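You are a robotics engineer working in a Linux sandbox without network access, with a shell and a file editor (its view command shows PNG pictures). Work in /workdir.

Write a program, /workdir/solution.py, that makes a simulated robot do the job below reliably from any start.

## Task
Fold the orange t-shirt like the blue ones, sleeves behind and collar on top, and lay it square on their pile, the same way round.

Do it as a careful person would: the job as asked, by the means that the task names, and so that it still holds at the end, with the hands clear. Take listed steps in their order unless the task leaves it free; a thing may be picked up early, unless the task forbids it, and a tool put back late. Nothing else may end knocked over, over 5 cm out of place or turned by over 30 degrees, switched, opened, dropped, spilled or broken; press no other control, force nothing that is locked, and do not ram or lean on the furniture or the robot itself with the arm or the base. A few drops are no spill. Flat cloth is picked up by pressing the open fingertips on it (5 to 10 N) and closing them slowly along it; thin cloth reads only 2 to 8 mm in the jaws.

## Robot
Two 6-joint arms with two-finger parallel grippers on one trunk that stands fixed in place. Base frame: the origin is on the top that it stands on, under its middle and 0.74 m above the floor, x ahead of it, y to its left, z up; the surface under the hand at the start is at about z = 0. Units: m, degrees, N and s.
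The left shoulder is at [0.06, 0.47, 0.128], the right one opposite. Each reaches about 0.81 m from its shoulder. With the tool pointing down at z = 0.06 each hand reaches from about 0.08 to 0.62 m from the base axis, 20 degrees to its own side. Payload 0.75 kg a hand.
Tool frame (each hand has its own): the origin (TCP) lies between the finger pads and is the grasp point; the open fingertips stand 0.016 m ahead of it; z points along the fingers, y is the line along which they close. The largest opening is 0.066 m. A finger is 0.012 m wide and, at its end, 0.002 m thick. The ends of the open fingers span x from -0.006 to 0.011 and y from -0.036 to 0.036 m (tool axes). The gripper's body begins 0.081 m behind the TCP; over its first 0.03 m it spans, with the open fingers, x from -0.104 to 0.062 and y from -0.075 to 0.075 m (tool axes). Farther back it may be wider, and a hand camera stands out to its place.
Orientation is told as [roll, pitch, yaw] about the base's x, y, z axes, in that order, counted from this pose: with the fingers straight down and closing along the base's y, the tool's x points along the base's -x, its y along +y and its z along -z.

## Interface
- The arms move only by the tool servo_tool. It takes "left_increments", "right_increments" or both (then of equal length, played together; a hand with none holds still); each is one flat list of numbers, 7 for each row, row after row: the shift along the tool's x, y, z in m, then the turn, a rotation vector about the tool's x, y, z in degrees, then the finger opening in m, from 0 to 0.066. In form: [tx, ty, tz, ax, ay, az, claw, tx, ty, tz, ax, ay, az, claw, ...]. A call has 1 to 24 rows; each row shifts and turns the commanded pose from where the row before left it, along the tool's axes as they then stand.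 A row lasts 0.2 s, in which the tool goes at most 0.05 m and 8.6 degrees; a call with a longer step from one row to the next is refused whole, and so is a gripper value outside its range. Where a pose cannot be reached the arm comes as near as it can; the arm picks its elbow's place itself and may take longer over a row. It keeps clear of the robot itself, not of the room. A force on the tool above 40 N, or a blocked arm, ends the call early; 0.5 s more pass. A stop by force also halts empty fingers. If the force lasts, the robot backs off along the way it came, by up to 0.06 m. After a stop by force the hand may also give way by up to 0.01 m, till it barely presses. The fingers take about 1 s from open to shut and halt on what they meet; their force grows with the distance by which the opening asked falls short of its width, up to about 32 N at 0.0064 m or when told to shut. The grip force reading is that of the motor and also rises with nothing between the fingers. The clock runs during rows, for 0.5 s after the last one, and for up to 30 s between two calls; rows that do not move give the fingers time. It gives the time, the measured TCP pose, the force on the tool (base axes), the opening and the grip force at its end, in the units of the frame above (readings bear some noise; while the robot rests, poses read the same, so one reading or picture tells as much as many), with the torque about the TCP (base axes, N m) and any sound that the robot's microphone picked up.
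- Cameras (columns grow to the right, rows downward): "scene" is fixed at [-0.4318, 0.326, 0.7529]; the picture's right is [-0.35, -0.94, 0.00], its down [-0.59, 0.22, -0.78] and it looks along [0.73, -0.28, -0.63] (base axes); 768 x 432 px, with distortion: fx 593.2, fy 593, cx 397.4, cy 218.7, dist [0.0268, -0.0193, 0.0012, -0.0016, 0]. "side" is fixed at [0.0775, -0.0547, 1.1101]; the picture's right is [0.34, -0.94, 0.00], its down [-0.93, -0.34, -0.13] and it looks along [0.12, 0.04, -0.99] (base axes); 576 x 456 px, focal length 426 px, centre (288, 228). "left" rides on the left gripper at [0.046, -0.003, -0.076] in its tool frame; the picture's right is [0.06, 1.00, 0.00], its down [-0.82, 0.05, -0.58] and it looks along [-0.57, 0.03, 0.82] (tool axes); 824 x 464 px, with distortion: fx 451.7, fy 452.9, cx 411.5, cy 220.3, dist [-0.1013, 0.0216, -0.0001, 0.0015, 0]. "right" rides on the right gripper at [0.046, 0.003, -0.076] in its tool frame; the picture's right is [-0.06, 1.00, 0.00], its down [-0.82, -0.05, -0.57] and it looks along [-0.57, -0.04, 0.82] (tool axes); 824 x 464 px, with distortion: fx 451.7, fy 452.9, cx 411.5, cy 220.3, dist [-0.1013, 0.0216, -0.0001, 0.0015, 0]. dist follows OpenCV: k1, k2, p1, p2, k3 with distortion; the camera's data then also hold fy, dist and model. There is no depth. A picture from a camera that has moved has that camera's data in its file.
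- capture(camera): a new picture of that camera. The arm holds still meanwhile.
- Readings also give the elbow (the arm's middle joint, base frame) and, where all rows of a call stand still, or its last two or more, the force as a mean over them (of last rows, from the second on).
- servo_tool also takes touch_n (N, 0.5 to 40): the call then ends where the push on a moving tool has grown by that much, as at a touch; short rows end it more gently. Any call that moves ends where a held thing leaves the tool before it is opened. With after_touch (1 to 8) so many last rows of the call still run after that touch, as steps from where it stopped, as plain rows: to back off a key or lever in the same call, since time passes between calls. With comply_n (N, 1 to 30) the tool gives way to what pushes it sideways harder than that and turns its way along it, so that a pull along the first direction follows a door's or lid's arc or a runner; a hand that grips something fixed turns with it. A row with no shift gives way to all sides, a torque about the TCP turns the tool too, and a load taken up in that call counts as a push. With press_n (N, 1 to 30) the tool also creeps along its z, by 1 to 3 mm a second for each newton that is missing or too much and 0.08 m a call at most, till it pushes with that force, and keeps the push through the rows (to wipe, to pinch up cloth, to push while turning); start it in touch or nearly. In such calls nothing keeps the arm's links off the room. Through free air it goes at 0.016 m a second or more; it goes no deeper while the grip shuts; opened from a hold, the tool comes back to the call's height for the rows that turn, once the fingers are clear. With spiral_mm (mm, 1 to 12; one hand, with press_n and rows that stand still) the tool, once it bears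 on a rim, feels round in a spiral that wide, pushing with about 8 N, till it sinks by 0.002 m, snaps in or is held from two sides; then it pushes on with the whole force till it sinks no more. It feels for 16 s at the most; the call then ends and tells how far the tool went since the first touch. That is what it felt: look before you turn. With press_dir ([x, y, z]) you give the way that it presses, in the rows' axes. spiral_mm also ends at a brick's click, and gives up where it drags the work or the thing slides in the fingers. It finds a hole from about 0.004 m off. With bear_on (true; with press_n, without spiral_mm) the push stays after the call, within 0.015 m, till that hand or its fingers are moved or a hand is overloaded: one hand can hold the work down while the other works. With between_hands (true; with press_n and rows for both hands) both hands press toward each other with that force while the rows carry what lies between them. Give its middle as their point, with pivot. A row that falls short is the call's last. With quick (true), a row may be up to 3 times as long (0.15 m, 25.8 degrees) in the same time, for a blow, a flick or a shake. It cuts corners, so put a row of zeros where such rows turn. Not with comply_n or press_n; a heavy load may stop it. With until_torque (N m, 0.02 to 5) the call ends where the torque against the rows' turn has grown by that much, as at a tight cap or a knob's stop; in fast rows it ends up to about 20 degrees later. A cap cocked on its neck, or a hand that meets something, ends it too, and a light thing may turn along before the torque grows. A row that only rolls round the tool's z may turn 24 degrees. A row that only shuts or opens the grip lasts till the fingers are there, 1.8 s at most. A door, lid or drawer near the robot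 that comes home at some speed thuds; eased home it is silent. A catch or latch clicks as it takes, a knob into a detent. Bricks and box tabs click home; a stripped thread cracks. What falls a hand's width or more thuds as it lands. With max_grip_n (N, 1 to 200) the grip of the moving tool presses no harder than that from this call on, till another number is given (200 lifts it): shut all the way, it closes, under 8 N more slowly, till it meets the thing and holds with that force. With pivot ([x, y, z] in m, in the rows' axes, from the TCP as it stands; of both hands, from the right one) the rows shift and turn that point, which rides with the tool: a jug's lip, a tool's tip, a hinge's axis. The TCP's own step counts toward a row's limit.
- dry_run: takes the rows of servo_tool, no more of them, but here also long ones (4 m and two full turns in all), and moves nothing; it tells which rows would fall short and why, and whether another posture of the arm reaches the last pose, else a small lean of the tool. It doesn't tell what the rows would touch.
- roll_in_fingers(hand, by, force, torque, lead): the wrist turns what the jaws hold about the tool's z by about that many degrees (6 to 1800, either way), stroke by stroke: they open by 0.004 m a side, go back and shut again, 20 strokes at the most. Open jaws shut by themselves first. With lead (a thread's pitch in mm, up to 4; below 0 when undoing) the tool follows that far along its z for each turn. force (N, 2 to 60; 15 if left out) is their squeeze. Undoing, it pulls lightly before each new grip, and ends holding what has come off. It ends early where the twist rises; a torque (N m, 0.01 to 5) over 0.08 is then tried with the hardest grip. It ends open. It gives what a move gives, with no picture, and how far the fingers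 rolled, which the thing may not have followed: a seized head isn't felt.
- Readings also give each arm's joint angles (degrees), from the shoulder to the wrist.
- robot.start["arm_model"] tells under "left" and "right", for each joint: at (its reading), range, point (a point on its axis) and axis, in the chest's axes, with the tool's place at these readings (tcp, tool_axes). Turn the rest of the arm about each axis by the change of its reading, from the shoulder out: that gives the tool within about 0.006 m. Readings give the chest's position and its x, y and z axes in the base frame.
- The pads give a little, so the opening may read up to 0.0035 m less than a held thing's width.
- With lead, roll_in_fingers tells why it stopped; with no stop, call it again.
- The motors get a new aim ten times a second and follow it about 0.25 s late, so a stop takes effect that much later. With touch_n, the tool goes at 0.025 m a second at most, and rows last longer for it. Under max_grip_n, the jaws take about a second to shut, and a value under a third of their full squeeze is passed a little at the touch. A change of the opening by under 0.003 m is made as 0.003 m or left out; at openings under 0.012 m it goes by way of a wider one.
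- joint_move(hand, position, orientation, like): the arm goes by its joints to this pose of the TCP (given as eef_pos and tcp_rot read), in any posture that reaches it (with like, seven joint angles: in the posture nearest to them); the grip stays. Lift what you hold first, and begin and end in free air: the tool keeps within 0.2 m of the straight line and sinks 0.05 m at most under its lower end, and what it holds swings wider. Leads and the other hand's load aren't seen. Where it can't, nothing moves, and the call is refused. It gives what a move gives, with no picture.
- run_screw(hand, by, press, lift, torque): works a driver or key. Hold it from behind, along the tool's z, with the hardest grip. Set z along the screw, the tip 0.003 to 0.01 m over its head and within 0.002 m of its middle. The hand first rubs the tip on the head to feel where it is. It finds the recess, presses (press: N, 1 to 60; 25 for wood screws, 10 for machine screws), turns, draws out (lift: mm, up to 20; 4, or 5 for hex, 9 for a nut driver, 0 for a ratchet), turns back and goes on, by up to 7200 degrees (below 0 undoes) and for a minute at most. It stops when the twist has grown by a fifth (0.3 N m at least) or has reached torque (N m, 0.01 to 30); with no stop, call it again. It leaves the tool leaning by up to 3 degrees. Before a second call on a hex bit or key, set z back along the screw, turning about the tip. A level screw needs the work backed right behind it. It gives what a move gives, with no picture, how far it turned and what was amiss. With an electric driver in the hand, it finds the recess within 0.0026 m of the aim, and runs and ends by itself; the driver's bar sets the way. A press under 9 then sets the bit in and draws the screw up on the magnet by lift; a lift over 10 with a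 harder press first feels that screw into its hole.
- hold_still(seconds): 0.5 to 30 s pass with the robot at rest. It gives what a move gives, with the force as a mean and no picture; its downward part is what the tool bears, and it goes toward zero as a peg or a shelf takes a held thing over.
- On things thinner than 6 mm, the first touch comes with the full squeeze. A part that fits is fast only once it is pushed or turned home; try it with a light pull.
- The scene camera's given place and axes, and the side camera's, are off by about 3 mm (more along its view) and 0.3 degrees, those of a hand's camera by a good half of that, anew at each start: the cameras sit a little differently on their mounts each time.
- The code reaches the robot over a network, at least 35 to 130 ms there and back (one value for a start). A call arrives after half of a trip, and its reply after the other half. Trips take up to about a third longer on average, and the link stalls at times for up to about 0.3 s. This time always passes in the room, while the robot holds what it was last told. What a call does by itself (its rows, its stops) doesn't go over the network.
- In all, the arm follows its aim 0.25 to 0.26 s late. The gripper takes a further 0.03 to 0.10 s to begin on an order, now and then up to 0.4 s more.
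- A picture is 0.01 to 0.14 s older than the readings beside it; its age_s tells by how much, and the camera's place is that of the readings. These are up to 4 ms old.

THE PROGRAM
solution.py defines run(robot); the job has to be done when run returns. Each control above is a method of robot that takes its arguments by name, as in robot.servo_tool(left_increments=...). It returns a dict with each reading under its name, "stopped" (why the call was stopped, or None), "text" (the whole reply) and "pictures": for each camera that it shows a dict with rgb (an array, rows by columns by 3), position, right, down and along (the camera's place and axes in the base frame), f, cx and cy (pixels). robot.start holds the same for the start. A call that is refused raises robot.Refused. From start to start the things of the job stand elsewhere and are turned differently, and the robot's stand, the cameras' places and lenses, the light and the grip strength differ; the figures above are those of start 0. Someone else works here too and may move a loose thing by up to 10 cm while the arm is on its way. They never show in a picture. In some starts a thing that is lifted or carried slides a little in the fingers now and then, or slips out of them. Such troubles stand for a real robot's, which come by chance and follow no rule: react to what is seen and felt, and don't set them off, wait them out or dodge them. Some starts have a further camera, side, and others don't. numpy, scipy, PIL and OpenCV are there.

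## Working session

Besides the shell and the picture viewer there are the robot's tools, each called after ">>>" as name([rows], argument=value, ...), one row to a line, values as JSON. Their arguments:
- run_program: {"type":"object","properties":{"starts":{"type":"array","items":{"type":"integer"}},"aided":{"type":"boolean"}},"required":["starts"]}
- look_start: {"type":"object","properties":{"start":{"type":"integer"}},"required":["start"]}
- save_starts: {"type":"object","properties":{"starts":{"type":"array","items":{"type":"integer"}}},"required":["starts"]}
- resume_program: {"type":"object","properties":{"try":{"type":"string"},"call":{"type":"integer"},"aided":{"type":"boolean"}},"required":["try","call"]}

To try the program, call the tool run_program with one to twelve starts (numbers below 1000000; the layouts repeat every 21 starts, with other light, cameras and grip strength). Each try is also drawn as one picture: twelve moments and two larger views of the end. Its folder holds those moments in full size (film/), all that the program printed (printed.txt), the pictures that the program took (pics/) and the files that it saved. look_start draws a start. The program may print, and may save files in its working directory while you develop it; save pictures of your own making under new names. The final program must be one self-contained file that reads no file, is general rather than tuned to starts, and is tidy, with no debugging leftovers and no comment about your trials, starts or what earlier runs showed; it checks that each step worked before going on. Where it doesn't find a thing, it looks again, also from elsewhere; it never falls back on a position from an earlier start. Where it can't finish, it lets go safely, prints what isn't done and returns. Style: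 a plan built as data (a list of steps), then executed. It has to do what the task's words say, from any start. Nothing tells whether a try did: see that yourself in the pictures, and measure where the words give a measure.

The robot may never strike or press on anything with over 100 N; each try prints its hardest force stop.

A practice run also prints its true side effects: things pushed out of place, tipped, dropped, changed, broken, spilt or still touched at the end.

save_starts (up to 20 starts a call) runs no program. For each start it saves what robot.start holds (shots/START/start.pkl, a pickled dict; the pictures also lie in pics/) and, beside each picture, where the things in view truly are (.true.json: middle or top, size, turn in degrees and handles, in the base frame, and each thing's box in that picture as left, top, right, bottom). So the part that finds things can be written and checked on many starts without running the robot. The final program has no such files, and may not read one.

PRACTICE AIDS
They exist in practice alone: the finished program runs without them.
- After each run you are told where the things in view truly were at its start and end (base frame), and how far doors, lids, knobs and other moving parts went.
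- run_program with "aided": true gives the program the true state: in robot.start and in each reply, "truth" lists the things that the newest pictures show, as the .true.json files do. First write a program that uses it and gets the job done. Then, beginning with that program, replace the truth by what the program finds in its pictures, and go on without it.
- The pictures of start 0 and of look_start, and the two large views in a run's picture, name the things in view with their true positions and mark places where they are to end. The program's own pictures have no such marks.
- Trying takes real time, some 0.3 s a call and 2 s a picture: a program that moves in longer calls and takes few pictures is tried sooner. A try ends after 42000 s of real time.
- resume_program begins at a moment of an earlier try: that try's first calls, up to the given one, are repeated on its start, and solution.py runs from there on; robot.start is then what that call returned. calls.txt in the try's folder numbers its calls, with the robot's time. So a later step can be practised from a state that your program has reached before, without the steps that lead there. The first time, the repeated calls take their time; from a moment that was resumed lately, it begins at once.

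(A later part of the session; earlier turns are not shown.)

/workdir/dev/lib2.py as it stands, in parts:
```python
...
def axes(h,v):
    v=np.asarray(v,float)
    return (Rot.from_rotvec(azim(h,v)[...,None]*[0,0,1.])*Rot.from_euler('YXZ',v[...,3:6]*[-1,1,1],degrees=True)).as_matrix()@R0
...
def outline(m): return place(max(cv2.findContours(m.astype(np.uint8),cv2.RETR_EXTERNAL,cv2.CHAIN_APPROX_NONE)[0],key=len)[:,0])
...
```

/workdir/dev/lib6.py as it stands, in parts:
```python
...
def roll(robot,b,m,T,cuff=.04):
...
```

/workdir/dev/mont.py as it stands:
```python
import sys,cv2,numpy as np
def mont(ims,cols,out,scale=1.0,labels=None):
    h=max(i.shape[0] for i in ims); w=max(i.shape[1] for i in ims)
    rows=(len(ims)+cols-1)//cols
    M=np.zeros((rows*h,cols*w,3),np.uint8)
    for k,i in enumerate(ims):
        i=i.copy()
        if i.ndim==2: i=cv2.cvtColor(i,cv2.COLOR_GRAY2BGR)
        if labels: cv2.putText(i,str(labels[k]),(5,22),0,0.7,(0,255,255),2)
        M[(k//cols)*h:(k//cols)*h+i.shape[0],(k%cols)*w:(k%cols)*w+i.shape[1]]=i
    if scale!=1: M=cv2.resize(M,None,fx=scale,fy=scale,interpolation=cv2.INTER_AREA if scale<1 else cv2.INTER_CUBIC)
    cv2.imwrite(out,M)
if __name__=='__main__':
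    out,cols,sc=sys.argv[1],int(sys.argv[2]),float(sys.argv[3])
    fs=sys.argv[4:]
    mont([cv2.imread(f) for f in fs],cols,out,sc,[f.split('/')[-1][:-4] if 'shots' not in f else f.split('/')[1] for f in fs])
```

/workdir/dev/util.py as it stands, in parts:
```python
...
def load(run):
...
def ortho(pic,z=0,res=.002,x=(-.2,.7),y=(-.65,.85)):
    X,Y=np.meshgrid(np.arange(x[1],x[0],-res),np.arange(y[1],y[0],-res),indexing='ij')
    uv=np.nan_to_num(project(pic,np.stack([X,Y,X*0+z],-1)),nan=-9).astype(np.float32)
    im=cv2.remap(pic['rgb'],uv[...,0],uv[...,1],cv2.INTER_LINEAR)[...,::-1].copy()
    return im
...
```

View /workdir/view/a.png

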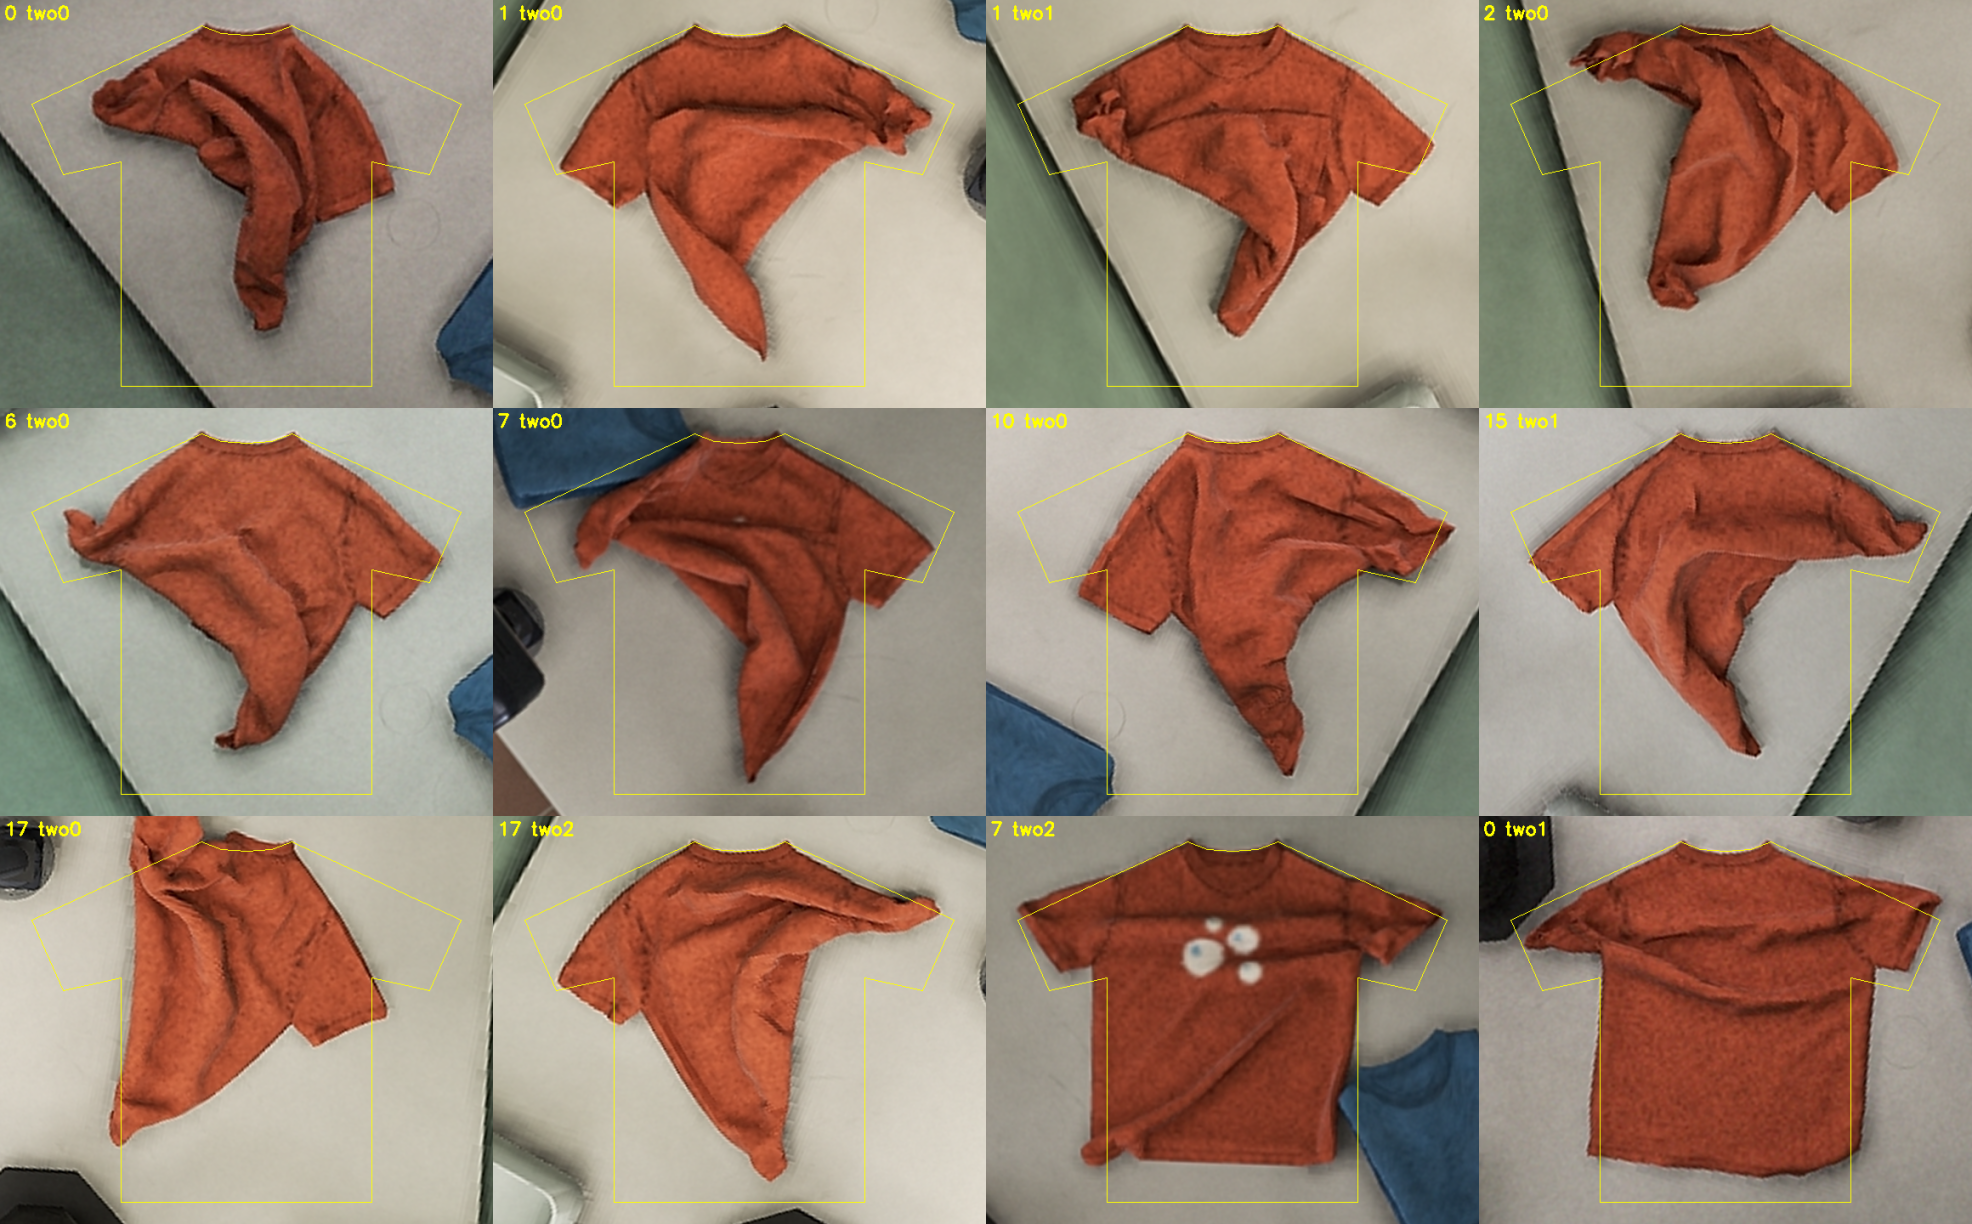

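```bash
cd /workdir; echo "007 lifted:"; grep -h "lifted" runs/007_start*/log.txt | awk '{print $(NF-1),$NF}' | sort | uniq -c | sort -k2,2n | awk '{printf "%s:%s/%s ",$1,$2,$3}'; echo; grep -h "!!" runs/0*/log.txt | cut -c1-330 | sed 's/#[0-9]*//' | grep -v dry_run | sort | uniq -c | sort -rn | head -14
cat > dev/t3.py <<'EOF'
import sys,glob,os; sys.path.insert(0,'/workdir/dev')
from util import *
from scipy import ndimage as ndi
ims=[];lab=[]
for d in sorted(glob.glob('shots/*'),key=lambda s:int(s.split('/')[1])):
    s=pickle.load(open(d+'/start.pkl','rb')); row=d[6:]
    for c in ('scene','side'):
        im=ortho(s['pictures'][c],.005,.003,(-.15,.57),(-.45,.5)).astype(float); t=im.sum(-1); o=(im[...,2]-im[...,1])/(t+30); bl=(im[...,0]-im[...,2])/(t+30)
        l,n=ndi.label(o>.17); A=np.sort(ndi.sum(l>0,l,range(1,n+1)))[::-1]; l2,n2=ndi.label(bl>.18); B=np.sort(ndi.sum(l2>0,l2,range(1,n2+1)))[::-1]
        tab=(o<.08)&(bl<.08)&(t>0); T=np.percentile(t[tab],70)
        row+=' | O %5d %3d o=%.2f B %5d %3d b=%.2f T=%3d ot=%.2f bt=%.2f'%(A[0],A[1] if n>1 else 0,np.median(o[o>.17]),B[0] if n2 else 0,B[1] if n2>1 else 0,np.median(bl[bl>.18]) if n2 else 0,T,np.median(o[tab]),np.median(bl[tab]))
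    if int(d[6:])<21: ims.append(s['pictures']['scene']['rgb'][...,::-1]); lab.append(d[6:])
    print(row)
mont(ims,5,'view/a.png',.52,lab)
EOF
python3 dev/t3.py
```

```text
007 lifted:
1:0.0/16.5 1:0.0/26.0 1:0.0007/23.8 1:0.0018/32.1 2:0.002/23.8 1:0.0023/23.7 1:0.0023/32.6 1:0.0026/24.2 1:0.0026/4.0 1:0.0027/32.5 1:0.0027/32.6 1:0.0027/33.3 1:0.0027/5.7 1:0.0028/24.0 1:0.0028/32.0 1:0.0029/33.0 1:0.0029/33.3 1:0.003/24.1 1:0.003/30.7 1:0.003/32.1 1:0.003/32.6 1:0.003/32.8 1:0.003/33.1 1:0.0031/32.9 1:0.0031/33.2 1:0.0031/7.7 1:0.0032/14.3 1:0.0032/24.4 1:0.0032/24.6 1:0.0032/32.3 1:0.0032/32.7 1:0.0032/32.8 1:0.0032/8.2 1:0.0033/30.8 1:0.0033/31.2 1:0.0034/23.8 1:0.0034/24.1 1:0.0034/28.8 1:0.0034/32.8 1:0.0034/9.6 1:0.0035/33.1 1:0.0035/33.2 1:0.0035/5.2 1:0.0036/10.4 1:0.0036/11.7 1:0.0036/23.7 1:0.0036/24.2 1:0.0036/31.3 1:0.0037/23.9 1:0.0037/33.3 1:0.0037/7.9 1:0.0037/8.6 1:0.0037/8.9 1:0.0037/9.1 1:0.0038/12.1 1:0.0038/29.2 1:0.0038/31.9 1:0.0039/32.6 1:0.0039/32.8 1:0.0039/33.2 1:0.0039/7.0 1:0.0039/7.7 1:0.0039/8.3 1:0.0039/9.3 1:0.004/10.2 1:0.004/24.3 1:0.004/33.3 1:0.004/5.4 1:0.004/7.1 1:0.0042/24.1 1:0.0042/29.6 1:0.0042/7.3 1:0.0042/7.7 1:0.0043/33.3 1:0.0044/33.0 1:0.0044/8.0 1:0.0045/33.0 1:0.0045/33.1 1:0.0046/24.0 1:0.0046/24.1 1:0.0046/24.2 1:0.0046/29.3 1:0.0046/32.8 1:0.0047/33.6 1:0.0048/21.6 1:0.0048/33.4 1:0.005/24.1 1:0.0051/33.2 1:0.0053/14.0 1:0.0054/31.7 1:0.0062/19.4 1:0.0065/15.5 1:0.0067/17.7 1:0.0068/15.7 1:0.0074/26.0 1:0.0075/26.8 
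      3   !!  servo_tool: left hand out of reach, approached as far as the arm can: row 14 (row 14: the arm would meet the robot's body; short by 0.004 m and 1.0 degrees)
      2   !!  servo_tool: left hand out of reach, approached as far as the arm can: row 14 (row 14: the arm would meet the robot's body; short by 0.006 m and 2.0 degrees)
      1   !!  servo_tool: stopped in row 8 (right hand): the force on the tool passed its limit at 70 N (the readings are from after the stop); the commanded pose is now the measured one
      1   !!  servo_tool: stopped in row 5 (left hand): the held thing left the tool; the commanded pose is now the measured one
      1   !!  servo_tool: stopped in row 5 (left hand): the force on the tool passed its limit at 42 N (the readings are from after the stop); the commanded pose is now the measured one
      1   !!  servo_tool: stopped in row 2 (left hand): the held thing left the tool; the commanded pose is now the measured one
      1   !!  servo_tool: stopped in row 15 (left hand): the force on the tool passed its limit at 43 N (the readings are from after the stop); the commanded pose is now the measured one
      1   !!  servo_tool: stopped in row 15 (left hand): the arm was blocked (hand on the other arm); the commanded pose is now the measured one
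      1   !!  servo_tool: stopped in row 14 (left hand): the force on the tool passed its limit at 75 N (the readings are from after the stop); the commanded pose is now the measured one
      1   !!  servo_tool: stopped in row 14 (left hand): the force on the tool passed its limit at 70 N (the readings are from after the stop); the commanded pose is now the measured one
      1   !!  servo_tool: stopped in row 14 (left hand): the force on the tool passed its limit at 64 N (the readings are from after the stop); the commanded pose is now the measured one
      1   !!  servo_tool: stopped in row 14 (left hand): the force on the tool passed its limit at 59 N (the readings are from after the stop); the commanded pose is now the measured one
      1   !!  servo_tool: stopped in row 14 (left hand): the force on the tool passed its limit at 48 N (the readings are from after the stop); the commanded pose is now the measured one
      1   !!  servo_tool: stopped in row 11 (right hand): the force on the tool passed its limit at 40 N (the readings are from after the stop) (hand on the other arm); the commanded pose is now the measured one
0 | O  3357   0 o=0.24 B  3515 165 b=0.21 T=499 ot=-0.02 bt=0.01 | O  3171   1 o=0.29 B  3346   8 b=0.19 T=466 ot=0.01 bt=-0.03
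1 | O  3532   0 o=0.28 B   147  46 b=0.19 T=616 ot=0.02 bt=-0.04 | O  3165   0 o=0.29 B    19   9 b=0.18 T=555 ot=0.01 bt=-0.05
2 | O  3560   1 o=0.27 B    50  39 b=0.18 T=528 ot=0.01 bt=-0.03 | O  3197   0 o=0.29 B    38  16 b=0.18 T=497 ot=0.01 bt=-0.05
3 | O  3466   0 o=0.27 B     0   0 b=0.00 T=513 ot=0.00 bt=-0.02 | O  3257   0 o=0.29 B   385  51 b=0.19 T=492 ot=0.01 bt=-0.04
4 | O  2791   0 o=0.27 B  1230 771 b=0.19 T=532 ot=0.01 bt=-0.02 | O  3239   0 o=0.28 B  3713  22 b=0.19 T=473 ot=0.01 bt=-0.03
5 | O  3449   0 o=0.26 B  1025  94 b=0.19 T=528 ot=0.00 bt=-0.02 | O  3204   0 o=0.29 B  1759 269 b=0.19 T=526 ot=0.01 bt=-0.04
6 | O  2736   0 o=0.23 B  3595  25 b=0.19 T=549 ot=-0.01 bt=-0.00 | O  3151   0 o=0.26 B  4287   1 b=0.21 T=545 ot=-0.01 bt=-0.01
7 | O  3422   0 o=0.29 B   653  84 b=0.19 T=447 ot=0.02 bt=-0.04 | O  3138   0 o=0.29 B  2958   6 b=0.19 T=433 ot=0.01 bt=-0.04
8 | O  2932   0 o=0.27 B   740 202 b=0.19 T=498 ot=0.01 bt=-0.03 | O  3290   0 o=0.28 B   520 488 b=0.19 T=512 ot=0.01 bt=-0.04
9 | O  3587   0 o=0.25 B  1383 1011 b=0.19 T=546 ot=-0.01 bt=-0.00 | O  3156   0 o=0.27 B  4145   2 b=0.20 T=473 ot=-0.00 bt=-0.02
10 | O  3569   1 o=0.27 B  1126   5 b=0.19 T=535 ot=0.00 bt=-0.02 | O  3213   1 o=0.29 B  3144  14 b=0.19 T=529 ot=0.01 bt=-0.03
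11 | O  2772   4 o=0.19 B  1150   2 b=0.20 T=751 ot=-0.01 bt=-0.00 | O  3192   0 o=0.27 B   117  28 b=0.18 T=554 ot=0.01 bt=-0.04
12 | O  3295   0 o=0.26 B  4176   2 b=0.20 T=482 ot=-0.01 bt=-0.01 | O  3140   0 o=0.28 B  3623   8 b=0.19 T=454 ot=-0.00 bt=-0.03
13 | O  2746   0 o=0.24 B  4085   5 b=0.20 T=592 ot=0.01 bt=-0.01 | O  3077   0 o=0.25 B  4304   2 b=0.22 T=610 ot=-0.01 bt=0.00
14 | O  3520   0 o=0.29 B    86  44 b=0.19 T=453 ot=0.02 bt=-0.06 | O  3005   1 o=0.29 B   190 184 b=0.18 T=424 ot=0.01 bt=-0.04
15 | O  3437   0 o=0.27 B   373  38 b=0.19 T=571 ot=0.02 bt=-0.03 | O  3226   0 o=0.28 B  4058   2 b=0.20 T=532 ot=0.01 bt=-0.02
16 | O  3289   0 o=0.29 B   821 662 b=0.19 T=451 ot=0.01 bt=-0.03 | O  3245   1 o=0.29 B  3945   2 b=0.19 T=536 ot=0.01 bt=-0.03
17 | O  3446   0 o=0.24 B   415  34 b=0.19 T=556 ot=0.00 bt=-0.03 | O  3219   1 o=0.27 B    48  45 b=0.18 T=569 ot=0.01 bt=-0.04
18 | O  3443   0 o=0.25 B     0   0 b=0.00 T=539 ot=-0.01 bt=0.00 | O  3212   0 o=0.28 B  1526   0 b=0.20 T=465 ot=0.00 bt=-0.02
19 | O  3612   1 o=0.25 B     0   0 b=0.00 T=611 ot=0.01 bt=-0.02 | O  3212   0 o=0.27 B  4351   1 b=0.21 T=539 ot=0.00 bt=-0.01
20 | O  3266   0 o=0.28 B  1256  69 b=0.19 T=502 ot=-0.00 bt=-0.03 | O  3246   0 o=0.30 B    43  43 b=0.19 T=453 ot=0.01 bt=-0.06
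21 | O  3455   0 o=0.29 B     4   2 b=0.19 T=520 ot=0.03 bt=-0.07 | O  3224   0 o=0.29 B    32  32 b=0.18 T=499 ot=0.01 bt=-0.05
22 | O  3677   0 o=0.26 B   952  49 b=0.19 T=593 ot=0.00 bt=-0.01 | O  2557   0 o=0.28 B  3418   7 b=0.19 T=567 ot=0.01 bt=-0.03
23 | O  3603   0 o=0.24 B   959  18 b=0.20 T=568 ot=-0.01 bt=-0.01 | O  3126   0 o=0.27 B  2901  11 b=0.19 T=599 ot=0.00 bt=-0.02
42 | O  3398   2 o=0.25 B  3175  26 b=0.19 T=593 ot=0.00 bt=-0.01 | O  3116   0 o=0.28 B  4098   1 b=0.20 T=581 ot=0.01 bt=-0.02
101 | O  3625   0 o=0.28 B    76  59 b=0.19 T=587 ot=0.01 bt=-0.03 | O  3190   1 o=0.29 B    50  12 b=0.18 T=510 ot=0.02 bt=-0.04
257 | O  3270   0 o=0.26 B   970 170 b=0.19 T=614 ot=0.00 bt=-0.02 | O  3079   0 o=0.26 B  4045   1 b=0.20 T=558 ot=-0.01 bt=-0.01
388 | O  3227   1 o=0.25 B   711 444 b=0.19 T=581 ot=0.00 bt=-0.02 | O  3222   1 o=0.29 B  2913  39 b=0.19 T=568 ot=0.01 bt=-0.03
1003 | O  3196   0 o=0.27 B  2888  12 b=0.19 T=499 ot=0.00 bt=-0.02 | O  3133   0 o=0.29 B  3585   4 b=0.19 T=418 ot=0.01 bt=-0.03
2504 | O  3297   0 o=0.25 B   196 185 b=0.19 T=620 ot=0.01 bt=-0.02 | O  3106   0 o=0.27 B   570 248 b=0.19 T=539 ot=0.01 bt=-0.03
7777 | O  3406   0 o=0.26 B   896 178 b=0.19 T=597 ot=0.01 bt=-0.03 | O  3178   1 o=0.27 B  4187   2 b=0.20 T=577 ot=0.00 bt=-0.02
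12345 | O  3771   0 o=0.24 B     0   0 b=0.00 T=596 ot=0.00 bt=-0.02 | O  3238   0 o=0.28 B  2066 104 b=0.19 T=567 ot=0.01 bt=-0.03
50001 | O  3270   0 o=0.27 B  4185   5 b=0.20 T=459 ot=0.00 bt=-0.02 | O  3138   1 o=0.29 B  3034  16 b=0.19 T=438 ot=0.01 bt=-0.03
99990 | O  3316   0 o=0.29 B   114 100 b=0.19 T=485 ot=0.02 bt=-0.05 | O  3213   0 o=0.29 B   363 334 b=0.18 T=482 ot=0.01 bt=-0.04
123456 | O  3478   0 o=0.25 B     0   0 b=0.00 T=563 ot=-0.01 bt=-0.00 | O  3167   0 o=0.28 B  2341   4 b=0.19 T=526 ot=0.00 bt=-0.03
250007 | O  3341   0 o=0.27 B  3414  21 b=0.20 T=477 ot=0.00 bt=-0.02 | O  3129   0 o=0.29 B  3947   2 b=0.20 T=470 ot=0.01 bt=-0.02
333333 | O  2464   0 o=0.26 B  3968  23 b=0.19 T=585 ot=-0.00 bt=-0.01 | O  3154   0 o=0.29 B  3952   3 b=0.20 T=517 ot=0.02 bt=-0.02
480011 | O  3357   0 o=0.25 B   297  90 b=0.20 T=614 ot=0.01 bt=-0.03 | O  3120   0 o=0.28 B  3953   5 b=0.19 T=526 ot=0.00 bt=-0.02
500500 | O  2618   0 o=0.22 B  4769   1 b=0.25 T=513 ot=-0.04 bt=0.04 | O  3177   2 o=0.29 B  3554  15 b=0.19 T=461 ot=0.01 bt=-0.03
654321 | O  3536   0 o=0.27 B   151  64 b=0.19 T=580 ot=0.01 bt=-0.04 | O  3275   1 o=0.30 B     0   0 b=0.00 T=496 ot=0.02 bt=-0.04
700019 | O  2255   0 o=0.26 B  1058 293 b=0.19 T=514 ot=-0.00 bt=-0.01 | O  3330   0 o=0.30 B    49   8 b=0.19 T=491 ot=0.03 bt=-0.06
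812345 | O  3583   0 o=0.29 B    21  12 b=0.19 T=491 ot=0.02 bt=-0.06 | O  3167   0 o=0.30 B    20  16 b=0.18 T=432 ot=0.01 bt=-0.05
900001 | O  3286   0 o=0.23 B  4080   2 b=0.20 T=564 ot=-0.01 bt=0.00 | O  3081   0 o=0.28 B  3739  11 b=0.19 T=546 ot=0.01 bt=-0.02
950950 | O  3381   0 o=0.26 B   413 129 b=0.19 T=617 ot=0.00 bt=-0.02 | O  3158   1 o=0.27 B  4126   2 b=0.20 T=545 ot=-0.00 bt=-0.01
999999 | O  3185   0 o=0.25 B  4196   7 b=0.20 T=583 ot=-0.00 bt=-0.01 | O  3074   0 o=0.26 B  4246   0 b=0.21 T=583 ot=-0.00 bt=-0.00
```

View /workdir/view/a.png

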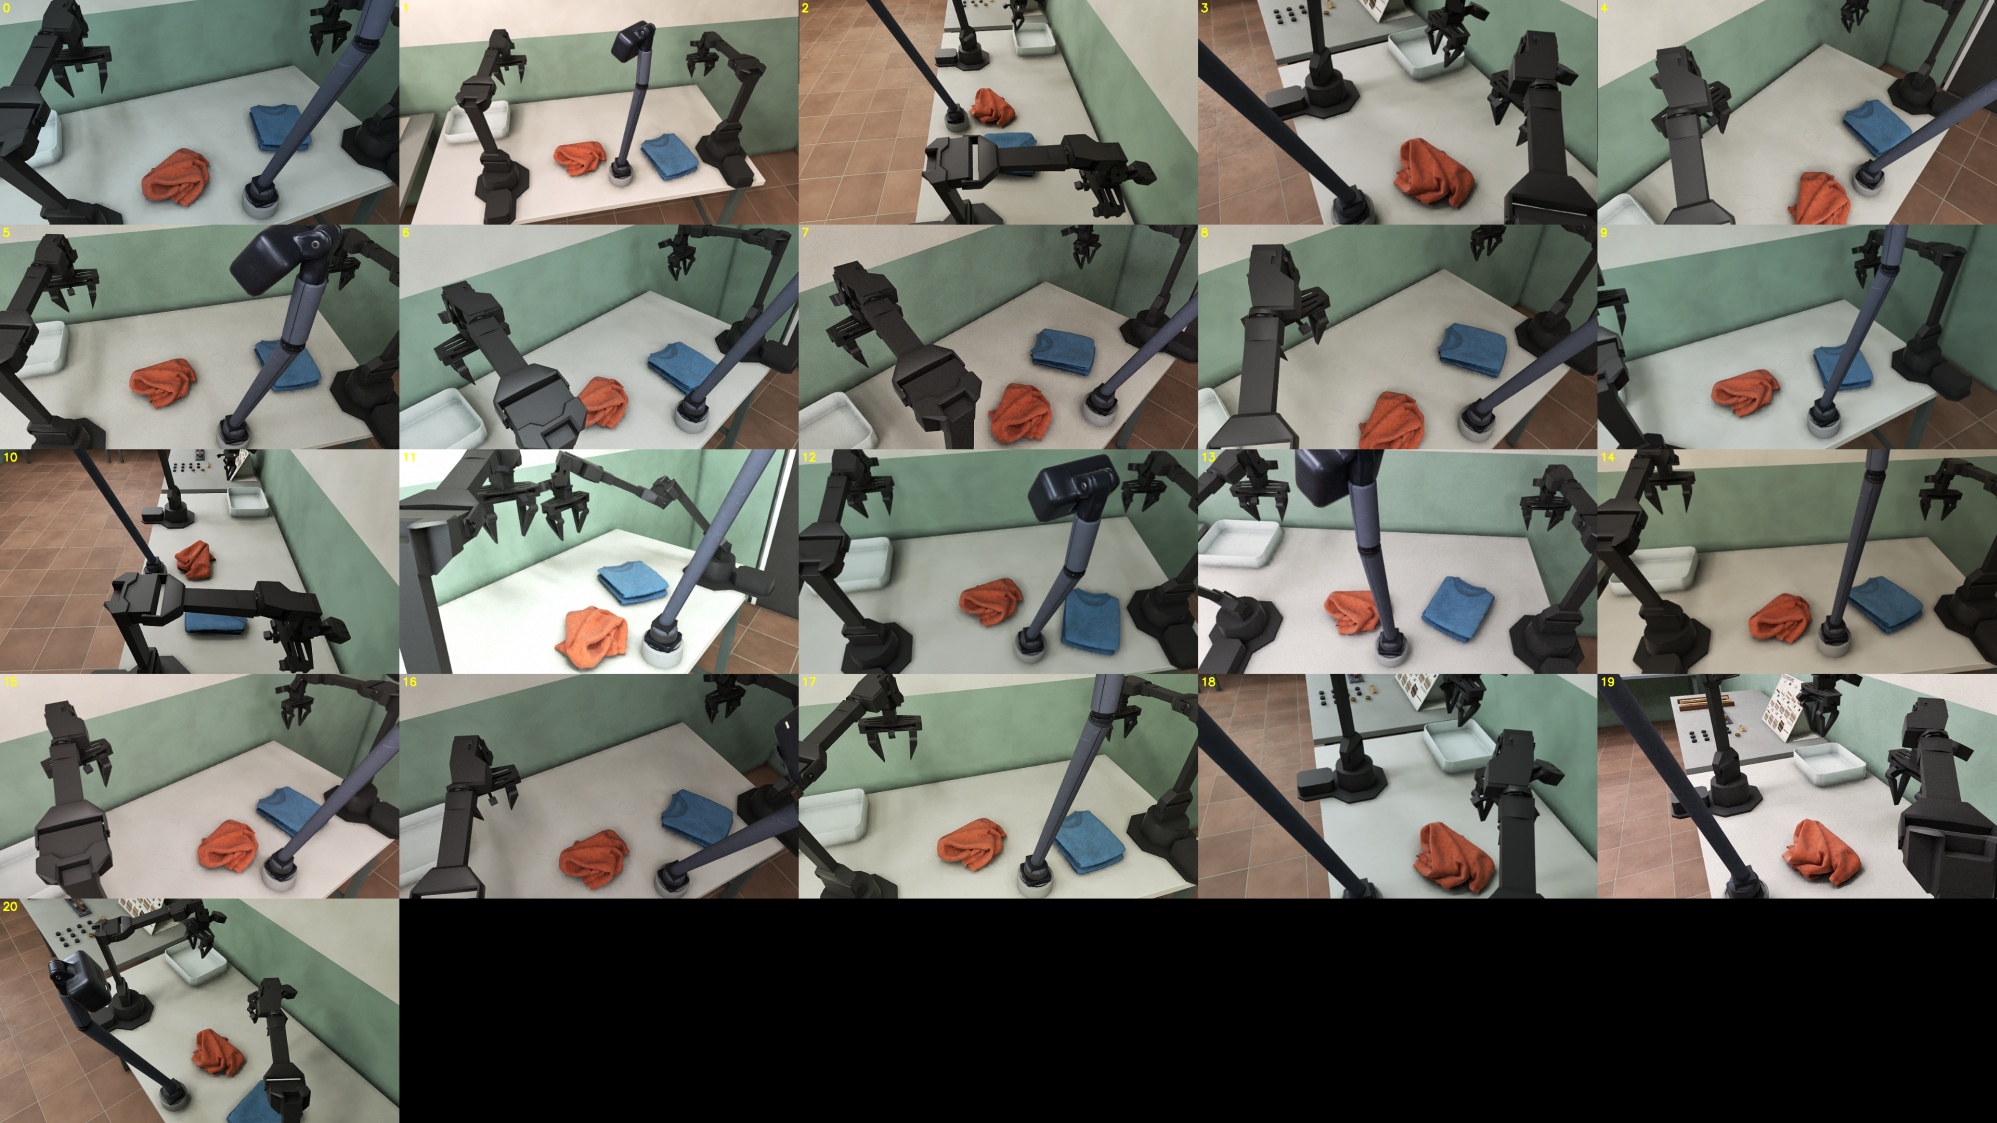

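```bash
mkdir -p /workdir/src; cd /workdir/src; cat > a_head.py <<'EOF'
"""Fold the orange t-shirt and lay it on the pile of blue ones.

The heap is drawn out long and opened by its ends until the neck shows.  The
shirt is then spread face up by its shoulders, hung over its middle line and laid
down with the hem behind, and at last laid on the pile in a sideways zigzag that
turns both sleeves under.  A look from above comes before every step, and the
step is chosen by what it shows.

Units are metres and degrees; places on the table are complex numbers x + iy.
"""
from collections import namedtuple

import cv2
import numpy as np
from scipy import ndimage
from scipy.optimize import minimize
from scipy.spatial.transform import Rotation

HANDS = ("left", "right")
SHOULDER = {"left": 0.06 + 0.47j, "right": 0.06 - 0.47j}
SHOULDER_Z, UPPER_ARM, FOREARM, WRIST_TO_TIP = 0.128, 0.306, 0.3, 0.216
TCP_TO_TIP = np.array([0.0025, 0.0, 0.016])
TOOL_DOWN = np.diag([-1.0, 1.0, -1.0])
WIDE_OPEN = 0.066
FAR_LIMIT = 0.57    # the hands' bodies stay short of this x
WORK_MIDDLE = 0.31 + 0.15j

# The shirt, as lengths towards the collar + i * lengths to the left of the neck's middle.
HALF_WIDTH = 0.147
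NECK = np.array([-0.032 - 0.098j, -0.052j, -0.010 - 0.028j, -0.013, -0.010 + 0.028j,
                 0.052j, -0.032 + 0.098j])
SLEEVE = np.array([0.052j, -0.05 + 0.135j, -0.125 + 0.228j, -0.2 + 0.165j, -0.19 + 0.145j])

# A folded shirt, from its middle.
PILE_LENGTH, PILE_WIDTH, PILE_TOP = 0.229, 0.189, 0.042
PILE_SIDE = np.array([0.102, 0.105 + 0.028j, 0.1145 + 0.052j, 0.092 + 0.0945j,
                      -0.108 + 0.0945j, -0.1145 + 0.088j])
PILE_OUTLINE = np.r_[PILE_SIDE, PILE_SIDE[::-1].conj()]


class Trouble(Exception):
    """A step did not go as it should."""


# ---------------------------------------------------------------- plane geometry

def heading(degrees):
    return np.exp(1j * np.radians(degrees))


def angle(direction):
    return np.angle(direction, deg=True)


def unit(direction):
    return direction / (abs(direction) + 1e-12)


def wrap(degrees):
    return (degrees + 180) % 360 - 180


def raised(places, z):
    """Places on the table as points at the height z."""
    places = np.asarray(places)
    return np.stack([places.real, places.imag, np.broadcast_to(z, places.shape)], -1)


def below(points):
    points = np.asarray(points)
    return points[..., 0] + 1j * points[..., 1]


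def spaced(line, step):
    """Points at even steps along a polyline."""
    run = np.r_[0, np.cumsum(abs(np.diff(line)))]
    return np.interp(np.arange(0, run[-1], step), run, line)


class Frame(namedtuple("Frame", "origin axis")):
    """A shirt's own coordinates: towards the collar + i * to the left."""

    def __call__(self, own):
        return self.origin + self.axis * own

    def own(self, places):
        return (places - self.origin) / self.axis


def span(own, along=None, across=None):
    """Least and greatest coordinate of the points on a line across or along the shirt."""
    if across is None:
        line = own.imag[abs(own.real - along) < 0.003]
    else:
        line = own.real[abs(own.imag - across) < 0.003]
    return np.array([line.min(), line.max()]) if len(line) else np.zeros(2)


EOF
cat > b_see.py <<'EOF'
# ---------------------------------------------------------------- pictures

CELL, CORNER, CELLS = 0.002, -0.11 - 0.5j, (370, 560)
GRID = CORNER + CELL * (np.arange(CELLS[0])[:, None] + 1j * np.arange(CELLS[1]))
OUTLINE_STEP = 0.004


def on_grid(layer, places):
    """A layer of the table's grid, read at any places."""
    cell = (np.asarray(places) - CORNER) / CELL
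    return ndimage.map_coordinates(layer, [cell.real, cell.imag], order=1, output=float)


def grown(mask, distance):
    if not mask.any():
        return mask
    return ndimage.distance_transform_edt(~mask) <= distance / CELL


def largest(mask):
    labels, count = ndimage.label(mask)
    return labels == 1 + np.argmax(np.bincount(labels.ravel())[1:]) if count else mask


class Picture:
    """A picture in which orange and blue are 1, other things -1, and the dark robot 0."""

    def __init__(self, data):
        self.data = data
        self.position = np.array(data["position"], float)
        self.axes = np.array([data["right"], data["down"], data["along"]], float)
        rgb = cv2.GaussianBlur(data["rgb"].astype(np.float32), (0, 0), 0.6)
        light = rgb.sum(-1)
        warmth = (1.5 * rgb[..., 0] - 0.5 * light) / (light + 30)
        grey, coloured = abs(warmth) < 0.06, (warmth > 0.2) | (warmth < -0.12)
        table = max(np.percentile(light[grey], 85) if grey.any() else 0,
                    1.7 * np.median(light[coloured]) if coloured.any() else 0)
        bright = light > 0.6 * table
        if (grey & bright).any():
            warmth -= np.median(warmth[grey & bright])
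        orange = (warmth > 0.15) & (light > 0.15 * table)
        blue = (warmth < -0.095) & (light > 0.1 * table)
        self.orange = np.where(orange, 1, -1.0 * (bright | blue)).astype(np.float32)
        self.blue = np.where(blue, 1, -1.0 * bright).astype(np.float32) * ~orange

    def read(self, layer, places, z):
        """What a layer shows at places at the height z; 0 outside the picture."""
        x, y, depth = np.moveaxis((raised(places, z) - self.position) @ self.axes.T, -1, 0)
        x, y = x / np.maximum(depth, 1e-3), y / np.maximum(depth, 1e-3)
        r = x * x + y * y
        k1, k2, p1, p2, k3 = self.data.get("dist", (0,) * 5)
        gain = 1 + k1 * r + k2 * r ** 2 + k3 * r ** 3
        column = (x * gain + 2 * p1 * x * y + p2 * (r + 2 * x * x)) * self.data["f"]
        row = (y * gain + p1 * (r + 2 * y * y) + 2 * p2 * x * y) * self.data.get("fy", self.data["f"])
        pixel = [row + self.data["cy"], column + self.data["cx"]]
        return ndimage.map_coordinates(layer, pixel, order=1) * (r < 2)

    def align(self, reference, z):
        """Turn a hand's camera, whose aim reads some degrees off, to agree with a map of the shirt."""
        seen = self.read(self.orange, GRID, z)
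        shirt = largest(seen > 0.5)
        rim = grown(shirt, 0.012) & grown(seen < -0.5, 0.012) & (abs(seen) > 0.5)
        if rim.sum() < 300:
            return
        rays, sign = raised(GRID[rim][::4], z) - self.position, np.sign(seen[rim][::4])

        def misfit(turn, layer):
            turned = Rotation.from_rotvec(turn, degrees=True).apply(rays)
            hits = below(self.position + turned * (z - self.position[2]) / turned[:, 2:])
            return 0.0005 * np.dot(turn, turn) - np.mean(sign * on_grid(layer, hits))

        coarse, fine = (ndimage.gaussian_filter(reference, blur) for blur in (3, 1.2))
        turns = np.mgrid[-6:7, -6:7, -4:5:4].reshape(3, -1).T
        turn = min(turns, key=lambda turn: misfit(turn, coarse))
        turn = minimize(misfit, turn, (fine,), "Nelder-Mead",
                        options={"initial_simplex": turn + np.eye(4, 3), "xatol": 0.05}).x
        self.axes = Rotation.from_rotvec(turn, degrees=True).apply(self.axes)

    def shift_of(self, reference, place, z):
        """How far the shirt lies from its map around a place, and how well the two then agree."""
        reach, play = 35, 15

        def patch(size):
            steps = CELL * np.arange(-size, size + 1)
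            return place + steps[:, None] + 1j * steps

        seen = self.read(self.orange, patch(reach), z) * np.exp(-abs(patch(reach) - place) ** 2 / 0.05 ** 2)
        known = on_grid(reference, patch(reach + play))
        score = cv2.matchTemplate(known.astype(np.float32), seen.astype(np.float32), cv2.TM_CCORR)
        shifts = place - patch(play)
        best = np.argmax(score - 1.2e5 * abs(shifts) ** 2)
        return shifts.flat[best], score.flat[best] / (abs(seen).sum() + 1)


class Shirt:
    """The orange shirt as seen from above."""

    def __init__(self, seen):
        self.seen = seen
        orange = largest(ndimage.binary_closing(seen > 0))
        self.mask = ndimage.binary_fill_holes(orange)
        self.places = GRID[self.mask]
        if len(self.places) * CELL ** 2 < 0.008:
            raise Trouble("the orange shirt is not in sight")
        self.white = ndimage.binary_opening(self.mask & ~orange & (seen < -0.5), iterations=2)
        smooth = ndimage.gaussian_filter(self.mask.astype(float), 1) > 0.5
        contours = cv2.findContours(smooth.astype(np.uint8), cv2.RETR_EXTERNAL, cv2.CHAIN_APPROX_NONE)[0]
        columns, rows = max(contours, key=len)[:, 0].T
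        line = ndimage.gaussian_filter1d(GRID[rows, columns], 1.5, mode="wrap")
        if (line.conj() * np.roll(line, -1)).imag.sum() < 0:
            line = line[::-1]
        self.outline = spaced(np.r_[line, line[0]], OUTLINE_STEP)

    def inside(self, place, depth=0.02):
        """The place that far in from a point of the outline."""
        near = self.places[abs(self.places - place) < 0.04]
        return place + depth * unit(near.mean() - place)

    def misfit(self, shape):
        """For each point of the outline, how far the stretch from there on is from a shape."""
        shape = spaced(shape, OUTLINE_STEP)
        shape = shape - shape.mean()
        count = len(self.outline)
        stretch = self.outline[(np.arange(count)[:, None] + np.arange(len(shape))) % count]
        stretch = stretch - stretch.mean(1, keepdims=True)
        turn = unit(stretch @ shape.conj())
        return np.sqrt(np.mean(abs(stretch - turn[:, None] * shape) ** 2, 1))

    def neck(self):
        """The outline, begun at the neck's middle, and how unlike a neck with a sleeve it is there."""
        def steps(line):
            return round(abs(np.diff(line)).sum() / OUTLINE_STEP)

        neck = np.roll(self.misfit(NECK), steps(NECK[:4]))
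        left = np.roll(self.misfit(SLEEVE), -steps(NECK[3:6]))
        right = np.roll(self.misfit(SLEEVE[::-1].conj()), steps(NECK[3:6]) + steps(SLEEVE))
        sleeve = ndimage.minimum_filter1d(np.minimum(left, right), 9, mode="wrap")
        unlike = neck + 0.3 * sleeve
        return np.roll(self.outline, -np.argmin(unlike)), unlike.min()


def fit_pile(pictures, guess, reach, turn):
    """The pile's frame near a guess, and the share of its outline that the pictures confirm."""
    own = spaced(np.r_[PILE_OUTLINE, PILE_OUTLINE[0]], 0.008)
    outward = -1j * unit(np.roll(own, -1) - np.roll(own, 1))

    def edges(pose, blur):
        frame = Frame(pose[0] + 1j * pose[1], heading(300 * pose[2]))
        places, normals = frame(own), frame.axis * outward
        found = []
        for picture in pictures:
            facing = ((below(picture.position) - places) / normals).real > 0
            z = np.where(facing, 0.006, PILE_TOP - 0.004)
            depths = blur * np.array([[-1.5], [-0.9], [-0.3], [0.3], [0.9], [1.5]])
            blue = picture.read(picture.blue, places + depths * normals, z)
            found.append((blue[:3].mean(0) - blue[3:].mean(0)) / 2)
        return frame, np.array(found)

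    def misfit(pose, blur):
        return -edges(pose, blur)[1].mean()

    steps, turns = np.arange(-reach, reach + 1e-6, 0.015), np.arange(-turn, turn + 1, 10)
    poses = [(guess.origin.real + x, guess.origin.imag + y, (angle(guess.axis) + t) / 300)
             for x in steps for y in steps for t in turns]
    pose = np.array(min(poses, key=lambda pose: misfit(pose, 0.015)))
    for blur in (0.012, 0.005):
        pose = minimize(misfit, pose, (blur,), "Nelder-Mead",
                        options={"initial_simplex": pose + blur * np.eye(4, 3), "xatol": 3e-4}).x
    frame, found = edges(pose, 0.008)
    return frame, np.mean(found.max(0) > 0.4)


EOF
cd /workdir; cat > dev/t4.py <<'EOF'
import sys,glob,time,json; sys.path.insert(0,'/workdir/dev')
import pickle
exec(open('src/a_head.py').read()+open('src/b_see.py').read())
np.set_printoptions(precision=3,suppress=True,linewidth=200)
data=pickle.load(open('/tmp/views.pkl','rb'))
rows=[];turns=[]
for tag,v,t in data:
    if not tag.startswith('007'): continue
    p=Picture(v['side']); seen=p.read(p.orange,GRID,.006); s=Shirt(seen); o,u=s.neck(); n=below(t['neck'])
    K=below(np.r_[t['own_corners'],[t['neck']]]); d=abs(s.outline[:,None]-s.outline); i,j=np.unravel_index(d.argmax(),d.shape)
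    ends=['%s%.0f'%('HHSSN'[abs(K-s.outline[k]).argmin()],abs(K-s.outline[k]).min()*100) for k in(i,j)]
    h=Picture(v['left']); a0=h.axes.copy(); h.align(seen,.006); r=Rotation.from_matrix(h.axes.T@a0).as_rotvec(degrees=True); turns.append(r)
    rows.append((u*1000,tag[9:],'err %.0f'%(abs(o[0]-n)*1000),'neck on outline %.0f'%(abs(s.outline-n).min()*1000),'white %.1f'%(s.white.sum()*.04),'len %.2f'%d.max(),ends,np.round(r,1)))
for r in sorted(rows): print('%.1f'%r[0],*r[1:])
turns=np.array(turns); print(turns.mean(0),turns.std(0))
EOF
time python3 dev/t4.py
```

```text
1.1 6 two0 err 0 neck on outline 0 white 0.0 len 0.44 ['S1', 'S2'] [-1.5  0.7  0.6]
2.0 15 two1 err 3 neck on outline 3 white 0.0 len 0.46 ['S1', 'S1'] [-2.6  1.2 -1.1]
2.3 1 two1 err 6 neck on outline 6 white 0.0 len 0.42 ['S5', 'S1'] [ 1.7  1.6 -3.5]
2.8 17 two2 err 6 neck on outline 3 white 0.0 len 0.45 ['S1', 'S1'] [ 3.8 -0.7 -2.7]
3.3 10 two0 err 6 neck on outline 2 white 0.0 len 0.44 ['S1', 'S4'] [-1.7  0.4 -3.5]
3.6 1 two0 err 5 neck on outline 2 white 0.0 len 0.44 ['S1', 'S2'] [ 1.9  1.5 -4. ]
4.0 0 two1 err 3 neck on outline 2 white 0.0 len 0.51 ['S0', 'H0'] [ 4.9  1.  -3.7]
4.8 7 two2 err 10 neck on outline 8 white 35.0 len 0.51 ['S1', 'H1'] [0.1 1.1 1.8]
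5.1 9 two1 err 4 neck on outline 0 white 42.5 len 0.44 ['H3', 'S6'] [2.  0.8 0.9]
5.2 15 two2 err 6 neck on outline 3 white 0.0 len 0.50 ['S0', 'H1'] [-2.9  1.4 -1.1]
5.7 9 lay1 err 11 neck on outline 3 white 0.0 len 0.39 ['H5', 'S1'] [1.9 0.6 1.1]
5.9 2 two0 err 7 neck on outline 1 white 0.0 len 0.40 ['S1', 'S1'] [ 4.9 -1.4  0.4]
6.7 7 two1 err 10 neck on outline 10 white 28.6 len 0.50 ['S0', 'H1'] [0.1 1.1 1.7]
6.9 5 two1 err 98 neck on outline 7 white 0.0 len 0.40 ['H8', 'S2'] [-1.7  0.2  2.6]
7.0 5 two0 err 190 neck on outline 2 white 37.1 len 0.41 ['N4', 'H2'] [-1.5  0.2  2.3]
7.2 7 two0 err 15 neck on outline 1 white 0.0 len 0.42 ['S3', 'S1'] [0.1 1.2 1.1]
7.3 0 two0 err 10 neck on outline 2 white 0.0 len 0.37 ['S1', 'S3'] [ 5.   0.9 -3.3]
7.6 2 lay2 err 13 neck on outline 6 white 0.0 len 0.46 ['S3', 'H1'] [ 4.9 -1.6  0.2]
7.6 0 lay2 err 53 neck on outline 18 white 0.0 len 0.43 ['H1', 'S0'] [ 5.   1.1 -3.2]
7.8 12 two0 err 9 neck on outline 2 white 21.4 len 0.42 ['N5', 'H1'] [ 0.8  2.  -4.5]
7.9 9 two2 err 5 neck on outline 5 white 0.0 len 0.46 ['H4', 'S1'] [2.  0.8 0.9]
8.0 17 lay2 err 78 neck on outline 61 white 0.0 len 0.43 ['S6', 'H2'] [ 3.9 -0.9 -2.2]
8.0 1 lay2 err 185 neck on outline 21 white 0.0 len 0.47 ['S5', 'H1'] [ 1.9  1.8 -3.1]
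8.1 15 two0 err 11 neck on outline 3 white 0.0 len 0.50 ['S1', 'H1'] [-2.8  1.1 -1.5]
8.1 12 lay1 err 256 neck on outline 4 white 0.0 len 0.34 ['H11', 'S7'] [ 0.8  2.2 -4.4]
8.4 9 lay2 err 99 neck on outline 8 white 0.0 len 0.45 ['S2', 'S1'] [2.3 0.4 0.2]
8.4 8 two1 err 261 neck on outline 42 white 43.1 len 0.43 ['S5', 'H3'] [ 0.2 -2.2 -0.3]
8.5 8 two2 err 149 neck on outline 3 white 0.0 len 0.24 ['N2', 'S0'] [0. 0. 0.]
8.7 10 two2 err 122 neck on outline 44 white 0.0 len 0.47 ['S5', 'H0'] [-1.8  0.3 -3.3]
8.7 0 lay1 err 130 neck on outline 41 white 0.0 len 0.42 ['S6', 'H0'] [ 5.   1.2 -3.1]
8.7 12 two2 err 110 neck on outline 52 white 35.2 len 0.46 ['S2', 'H2'] [ 0.7  2.1 -4.7]
8.9 7 lay1 err 88 neck on outline 3 white 0.0 len 0.44 ['S2', 'S1'] [0.1 1.2 1.9]
8.9 1 lay1 err 117 neck on outline 55 white 0.0 len 0.26 ['S1', 'S4'] [ 1.9  1.7 -3.3]
9.3 12 lay2 err 273 neck on outline 9 white 0.0 len 0.40 ['N1', 'H1'] [ 1.1  2.2 -4.6]
9.4 10 lay1 err 75 neck on outline 55 white 0.0 len 0.44 ['S4', 'H1'] [-1.8  0.4 -3.2]
9.4 5 lay1 err 87 neck on outline 34 white 0.0 len 0.43 ['S0', 'H4'] [-1.7  0.2  1.9]
9.4 17 lay1 err 124 neck on outline 44 white 0.0 len 0.40 ['H8', 'S2'] [ 3.8 -0.6 -1.7]
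9.6 17 two1 err 238 neck on outline 66 white 0.0 len 0.49 ['S2', 'H1'] [ 3.7 -0.8 -2.3]
9.6 7 lay2 err 117 neck on outline 29 white 0.0 len 0.47 ['S1', 'H0'] [0.1 1.  1.2]
9.7 15 lay2 err 56 neck on outline 35 white 0.0 len 0.45 ['S2', 'S6'] [-2.6  0.9 -2.2]
9.8 12 two1 err 14 neck on outline 2 white 24.0 len 0.50 ['H1', 'S1'] [ 1.   2.2 -4.8]
9.8 8 two0 err 262 neck on outline 46 white 0.0 len 0.43 ['S1', 'H1'] [ 0.  -2.  -0.3]
9.8 6 lay2 err 157 neck on outline 62 white 0.0 len 0.41 ['H0', 'S8'] [-1.5  0.7  1. ]
9.9 10 lay2 err 81 neck on outline 12 white 0.0 len 0.45 ['H2', 'N6'] [-1.7  0.1 -4. ]
9.9 2 two2 err 266 neck on outline 5 white 0.0 len 0.46 ['S1', 'H2'] [ 4.9 -1.5  0.3]
10.0 1 two2 err 264 neck on outline 44 white 36.4 len 0.52 ['H0', 'S2'] [ 1.7  1.6 -3.7]
10.0 6 two1 err 309 neck on outline 13 white 0.0 len 0.50 ['S1', 'H2'] [-1.6  0.7  0.7]
10.1 8 lay1 err 185 neck on outline 28 white 0.0 len 0.40 ['S6', 'H2'] [ 0.1 -2.   0.7]
10.1 8 lay2 err 171 neck on outline 3 white 0.0 len 0.41 ['H5', 'S1'] [ 0.2 -2.1  0. ]
10.2 6 two2 err 202 neck on outline 113 white 0.0 len 0.50 ['S1', 'H1'] [-1.4  0.6  0.4]
10.2 10 two1 err 242 neck on outline 74 white 0.0 len 0.52 ['S1', 'H0'] [-1.9  0.4 -3.9]
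10.3 2 two1 err 169 neck on outline 60 white 0.0 len 0.41 ['S8', 'H1'] [ 5.1 -1.5 -0.5]
10.4 5 lay2 err 139 neck on outline 5 white 0.0 len 0.40 ['H5', 'N5'] [-1.7  0.   1.7]
10.5 2 lay1 err 128 neck on outline 16 white 0.0 len 0.45 ['S4', 'S1'] [ 4.9 -1.2  1.4]
10.5 15 lay1 err 118 neck on outline 45 white 0.0 len 0.44 ['S3', 'S2'] [-2.5  1.2 -1.6]
10.9 17 two0 err 108 neck on outline 5 white 0.0 len 0.42 ['S1', 'H2'] [ 3.7 -0.8 -2.6]
11.3 5 two2 err 221 neck on outline 89 white 0.0 len 0.48 ['S1', 'H1'] [-1.6  0.2  2.2]
11.6 9 two0 err 218 neck on outline 86 white 1.7 len 0.47 ['S1', 'S1'] [2.  0.7 0.9]
11.9 0 two2 err 333 neck on outline 5 white 0.0 len 0.45 ['H4', 'S1'] [ 5.   1.1 -3.5]
13.2 6 lay1 err 78 neck on outline 35 white 0.0 len 0.28 ['N7', 'H4'] [-1.5 -0.  -0.5]
[ 0.918  0.408 -1.125] [2.535 1.162 2.226]
real	0m6.636s
user	0m11.765s
sys	0m0.731s
```

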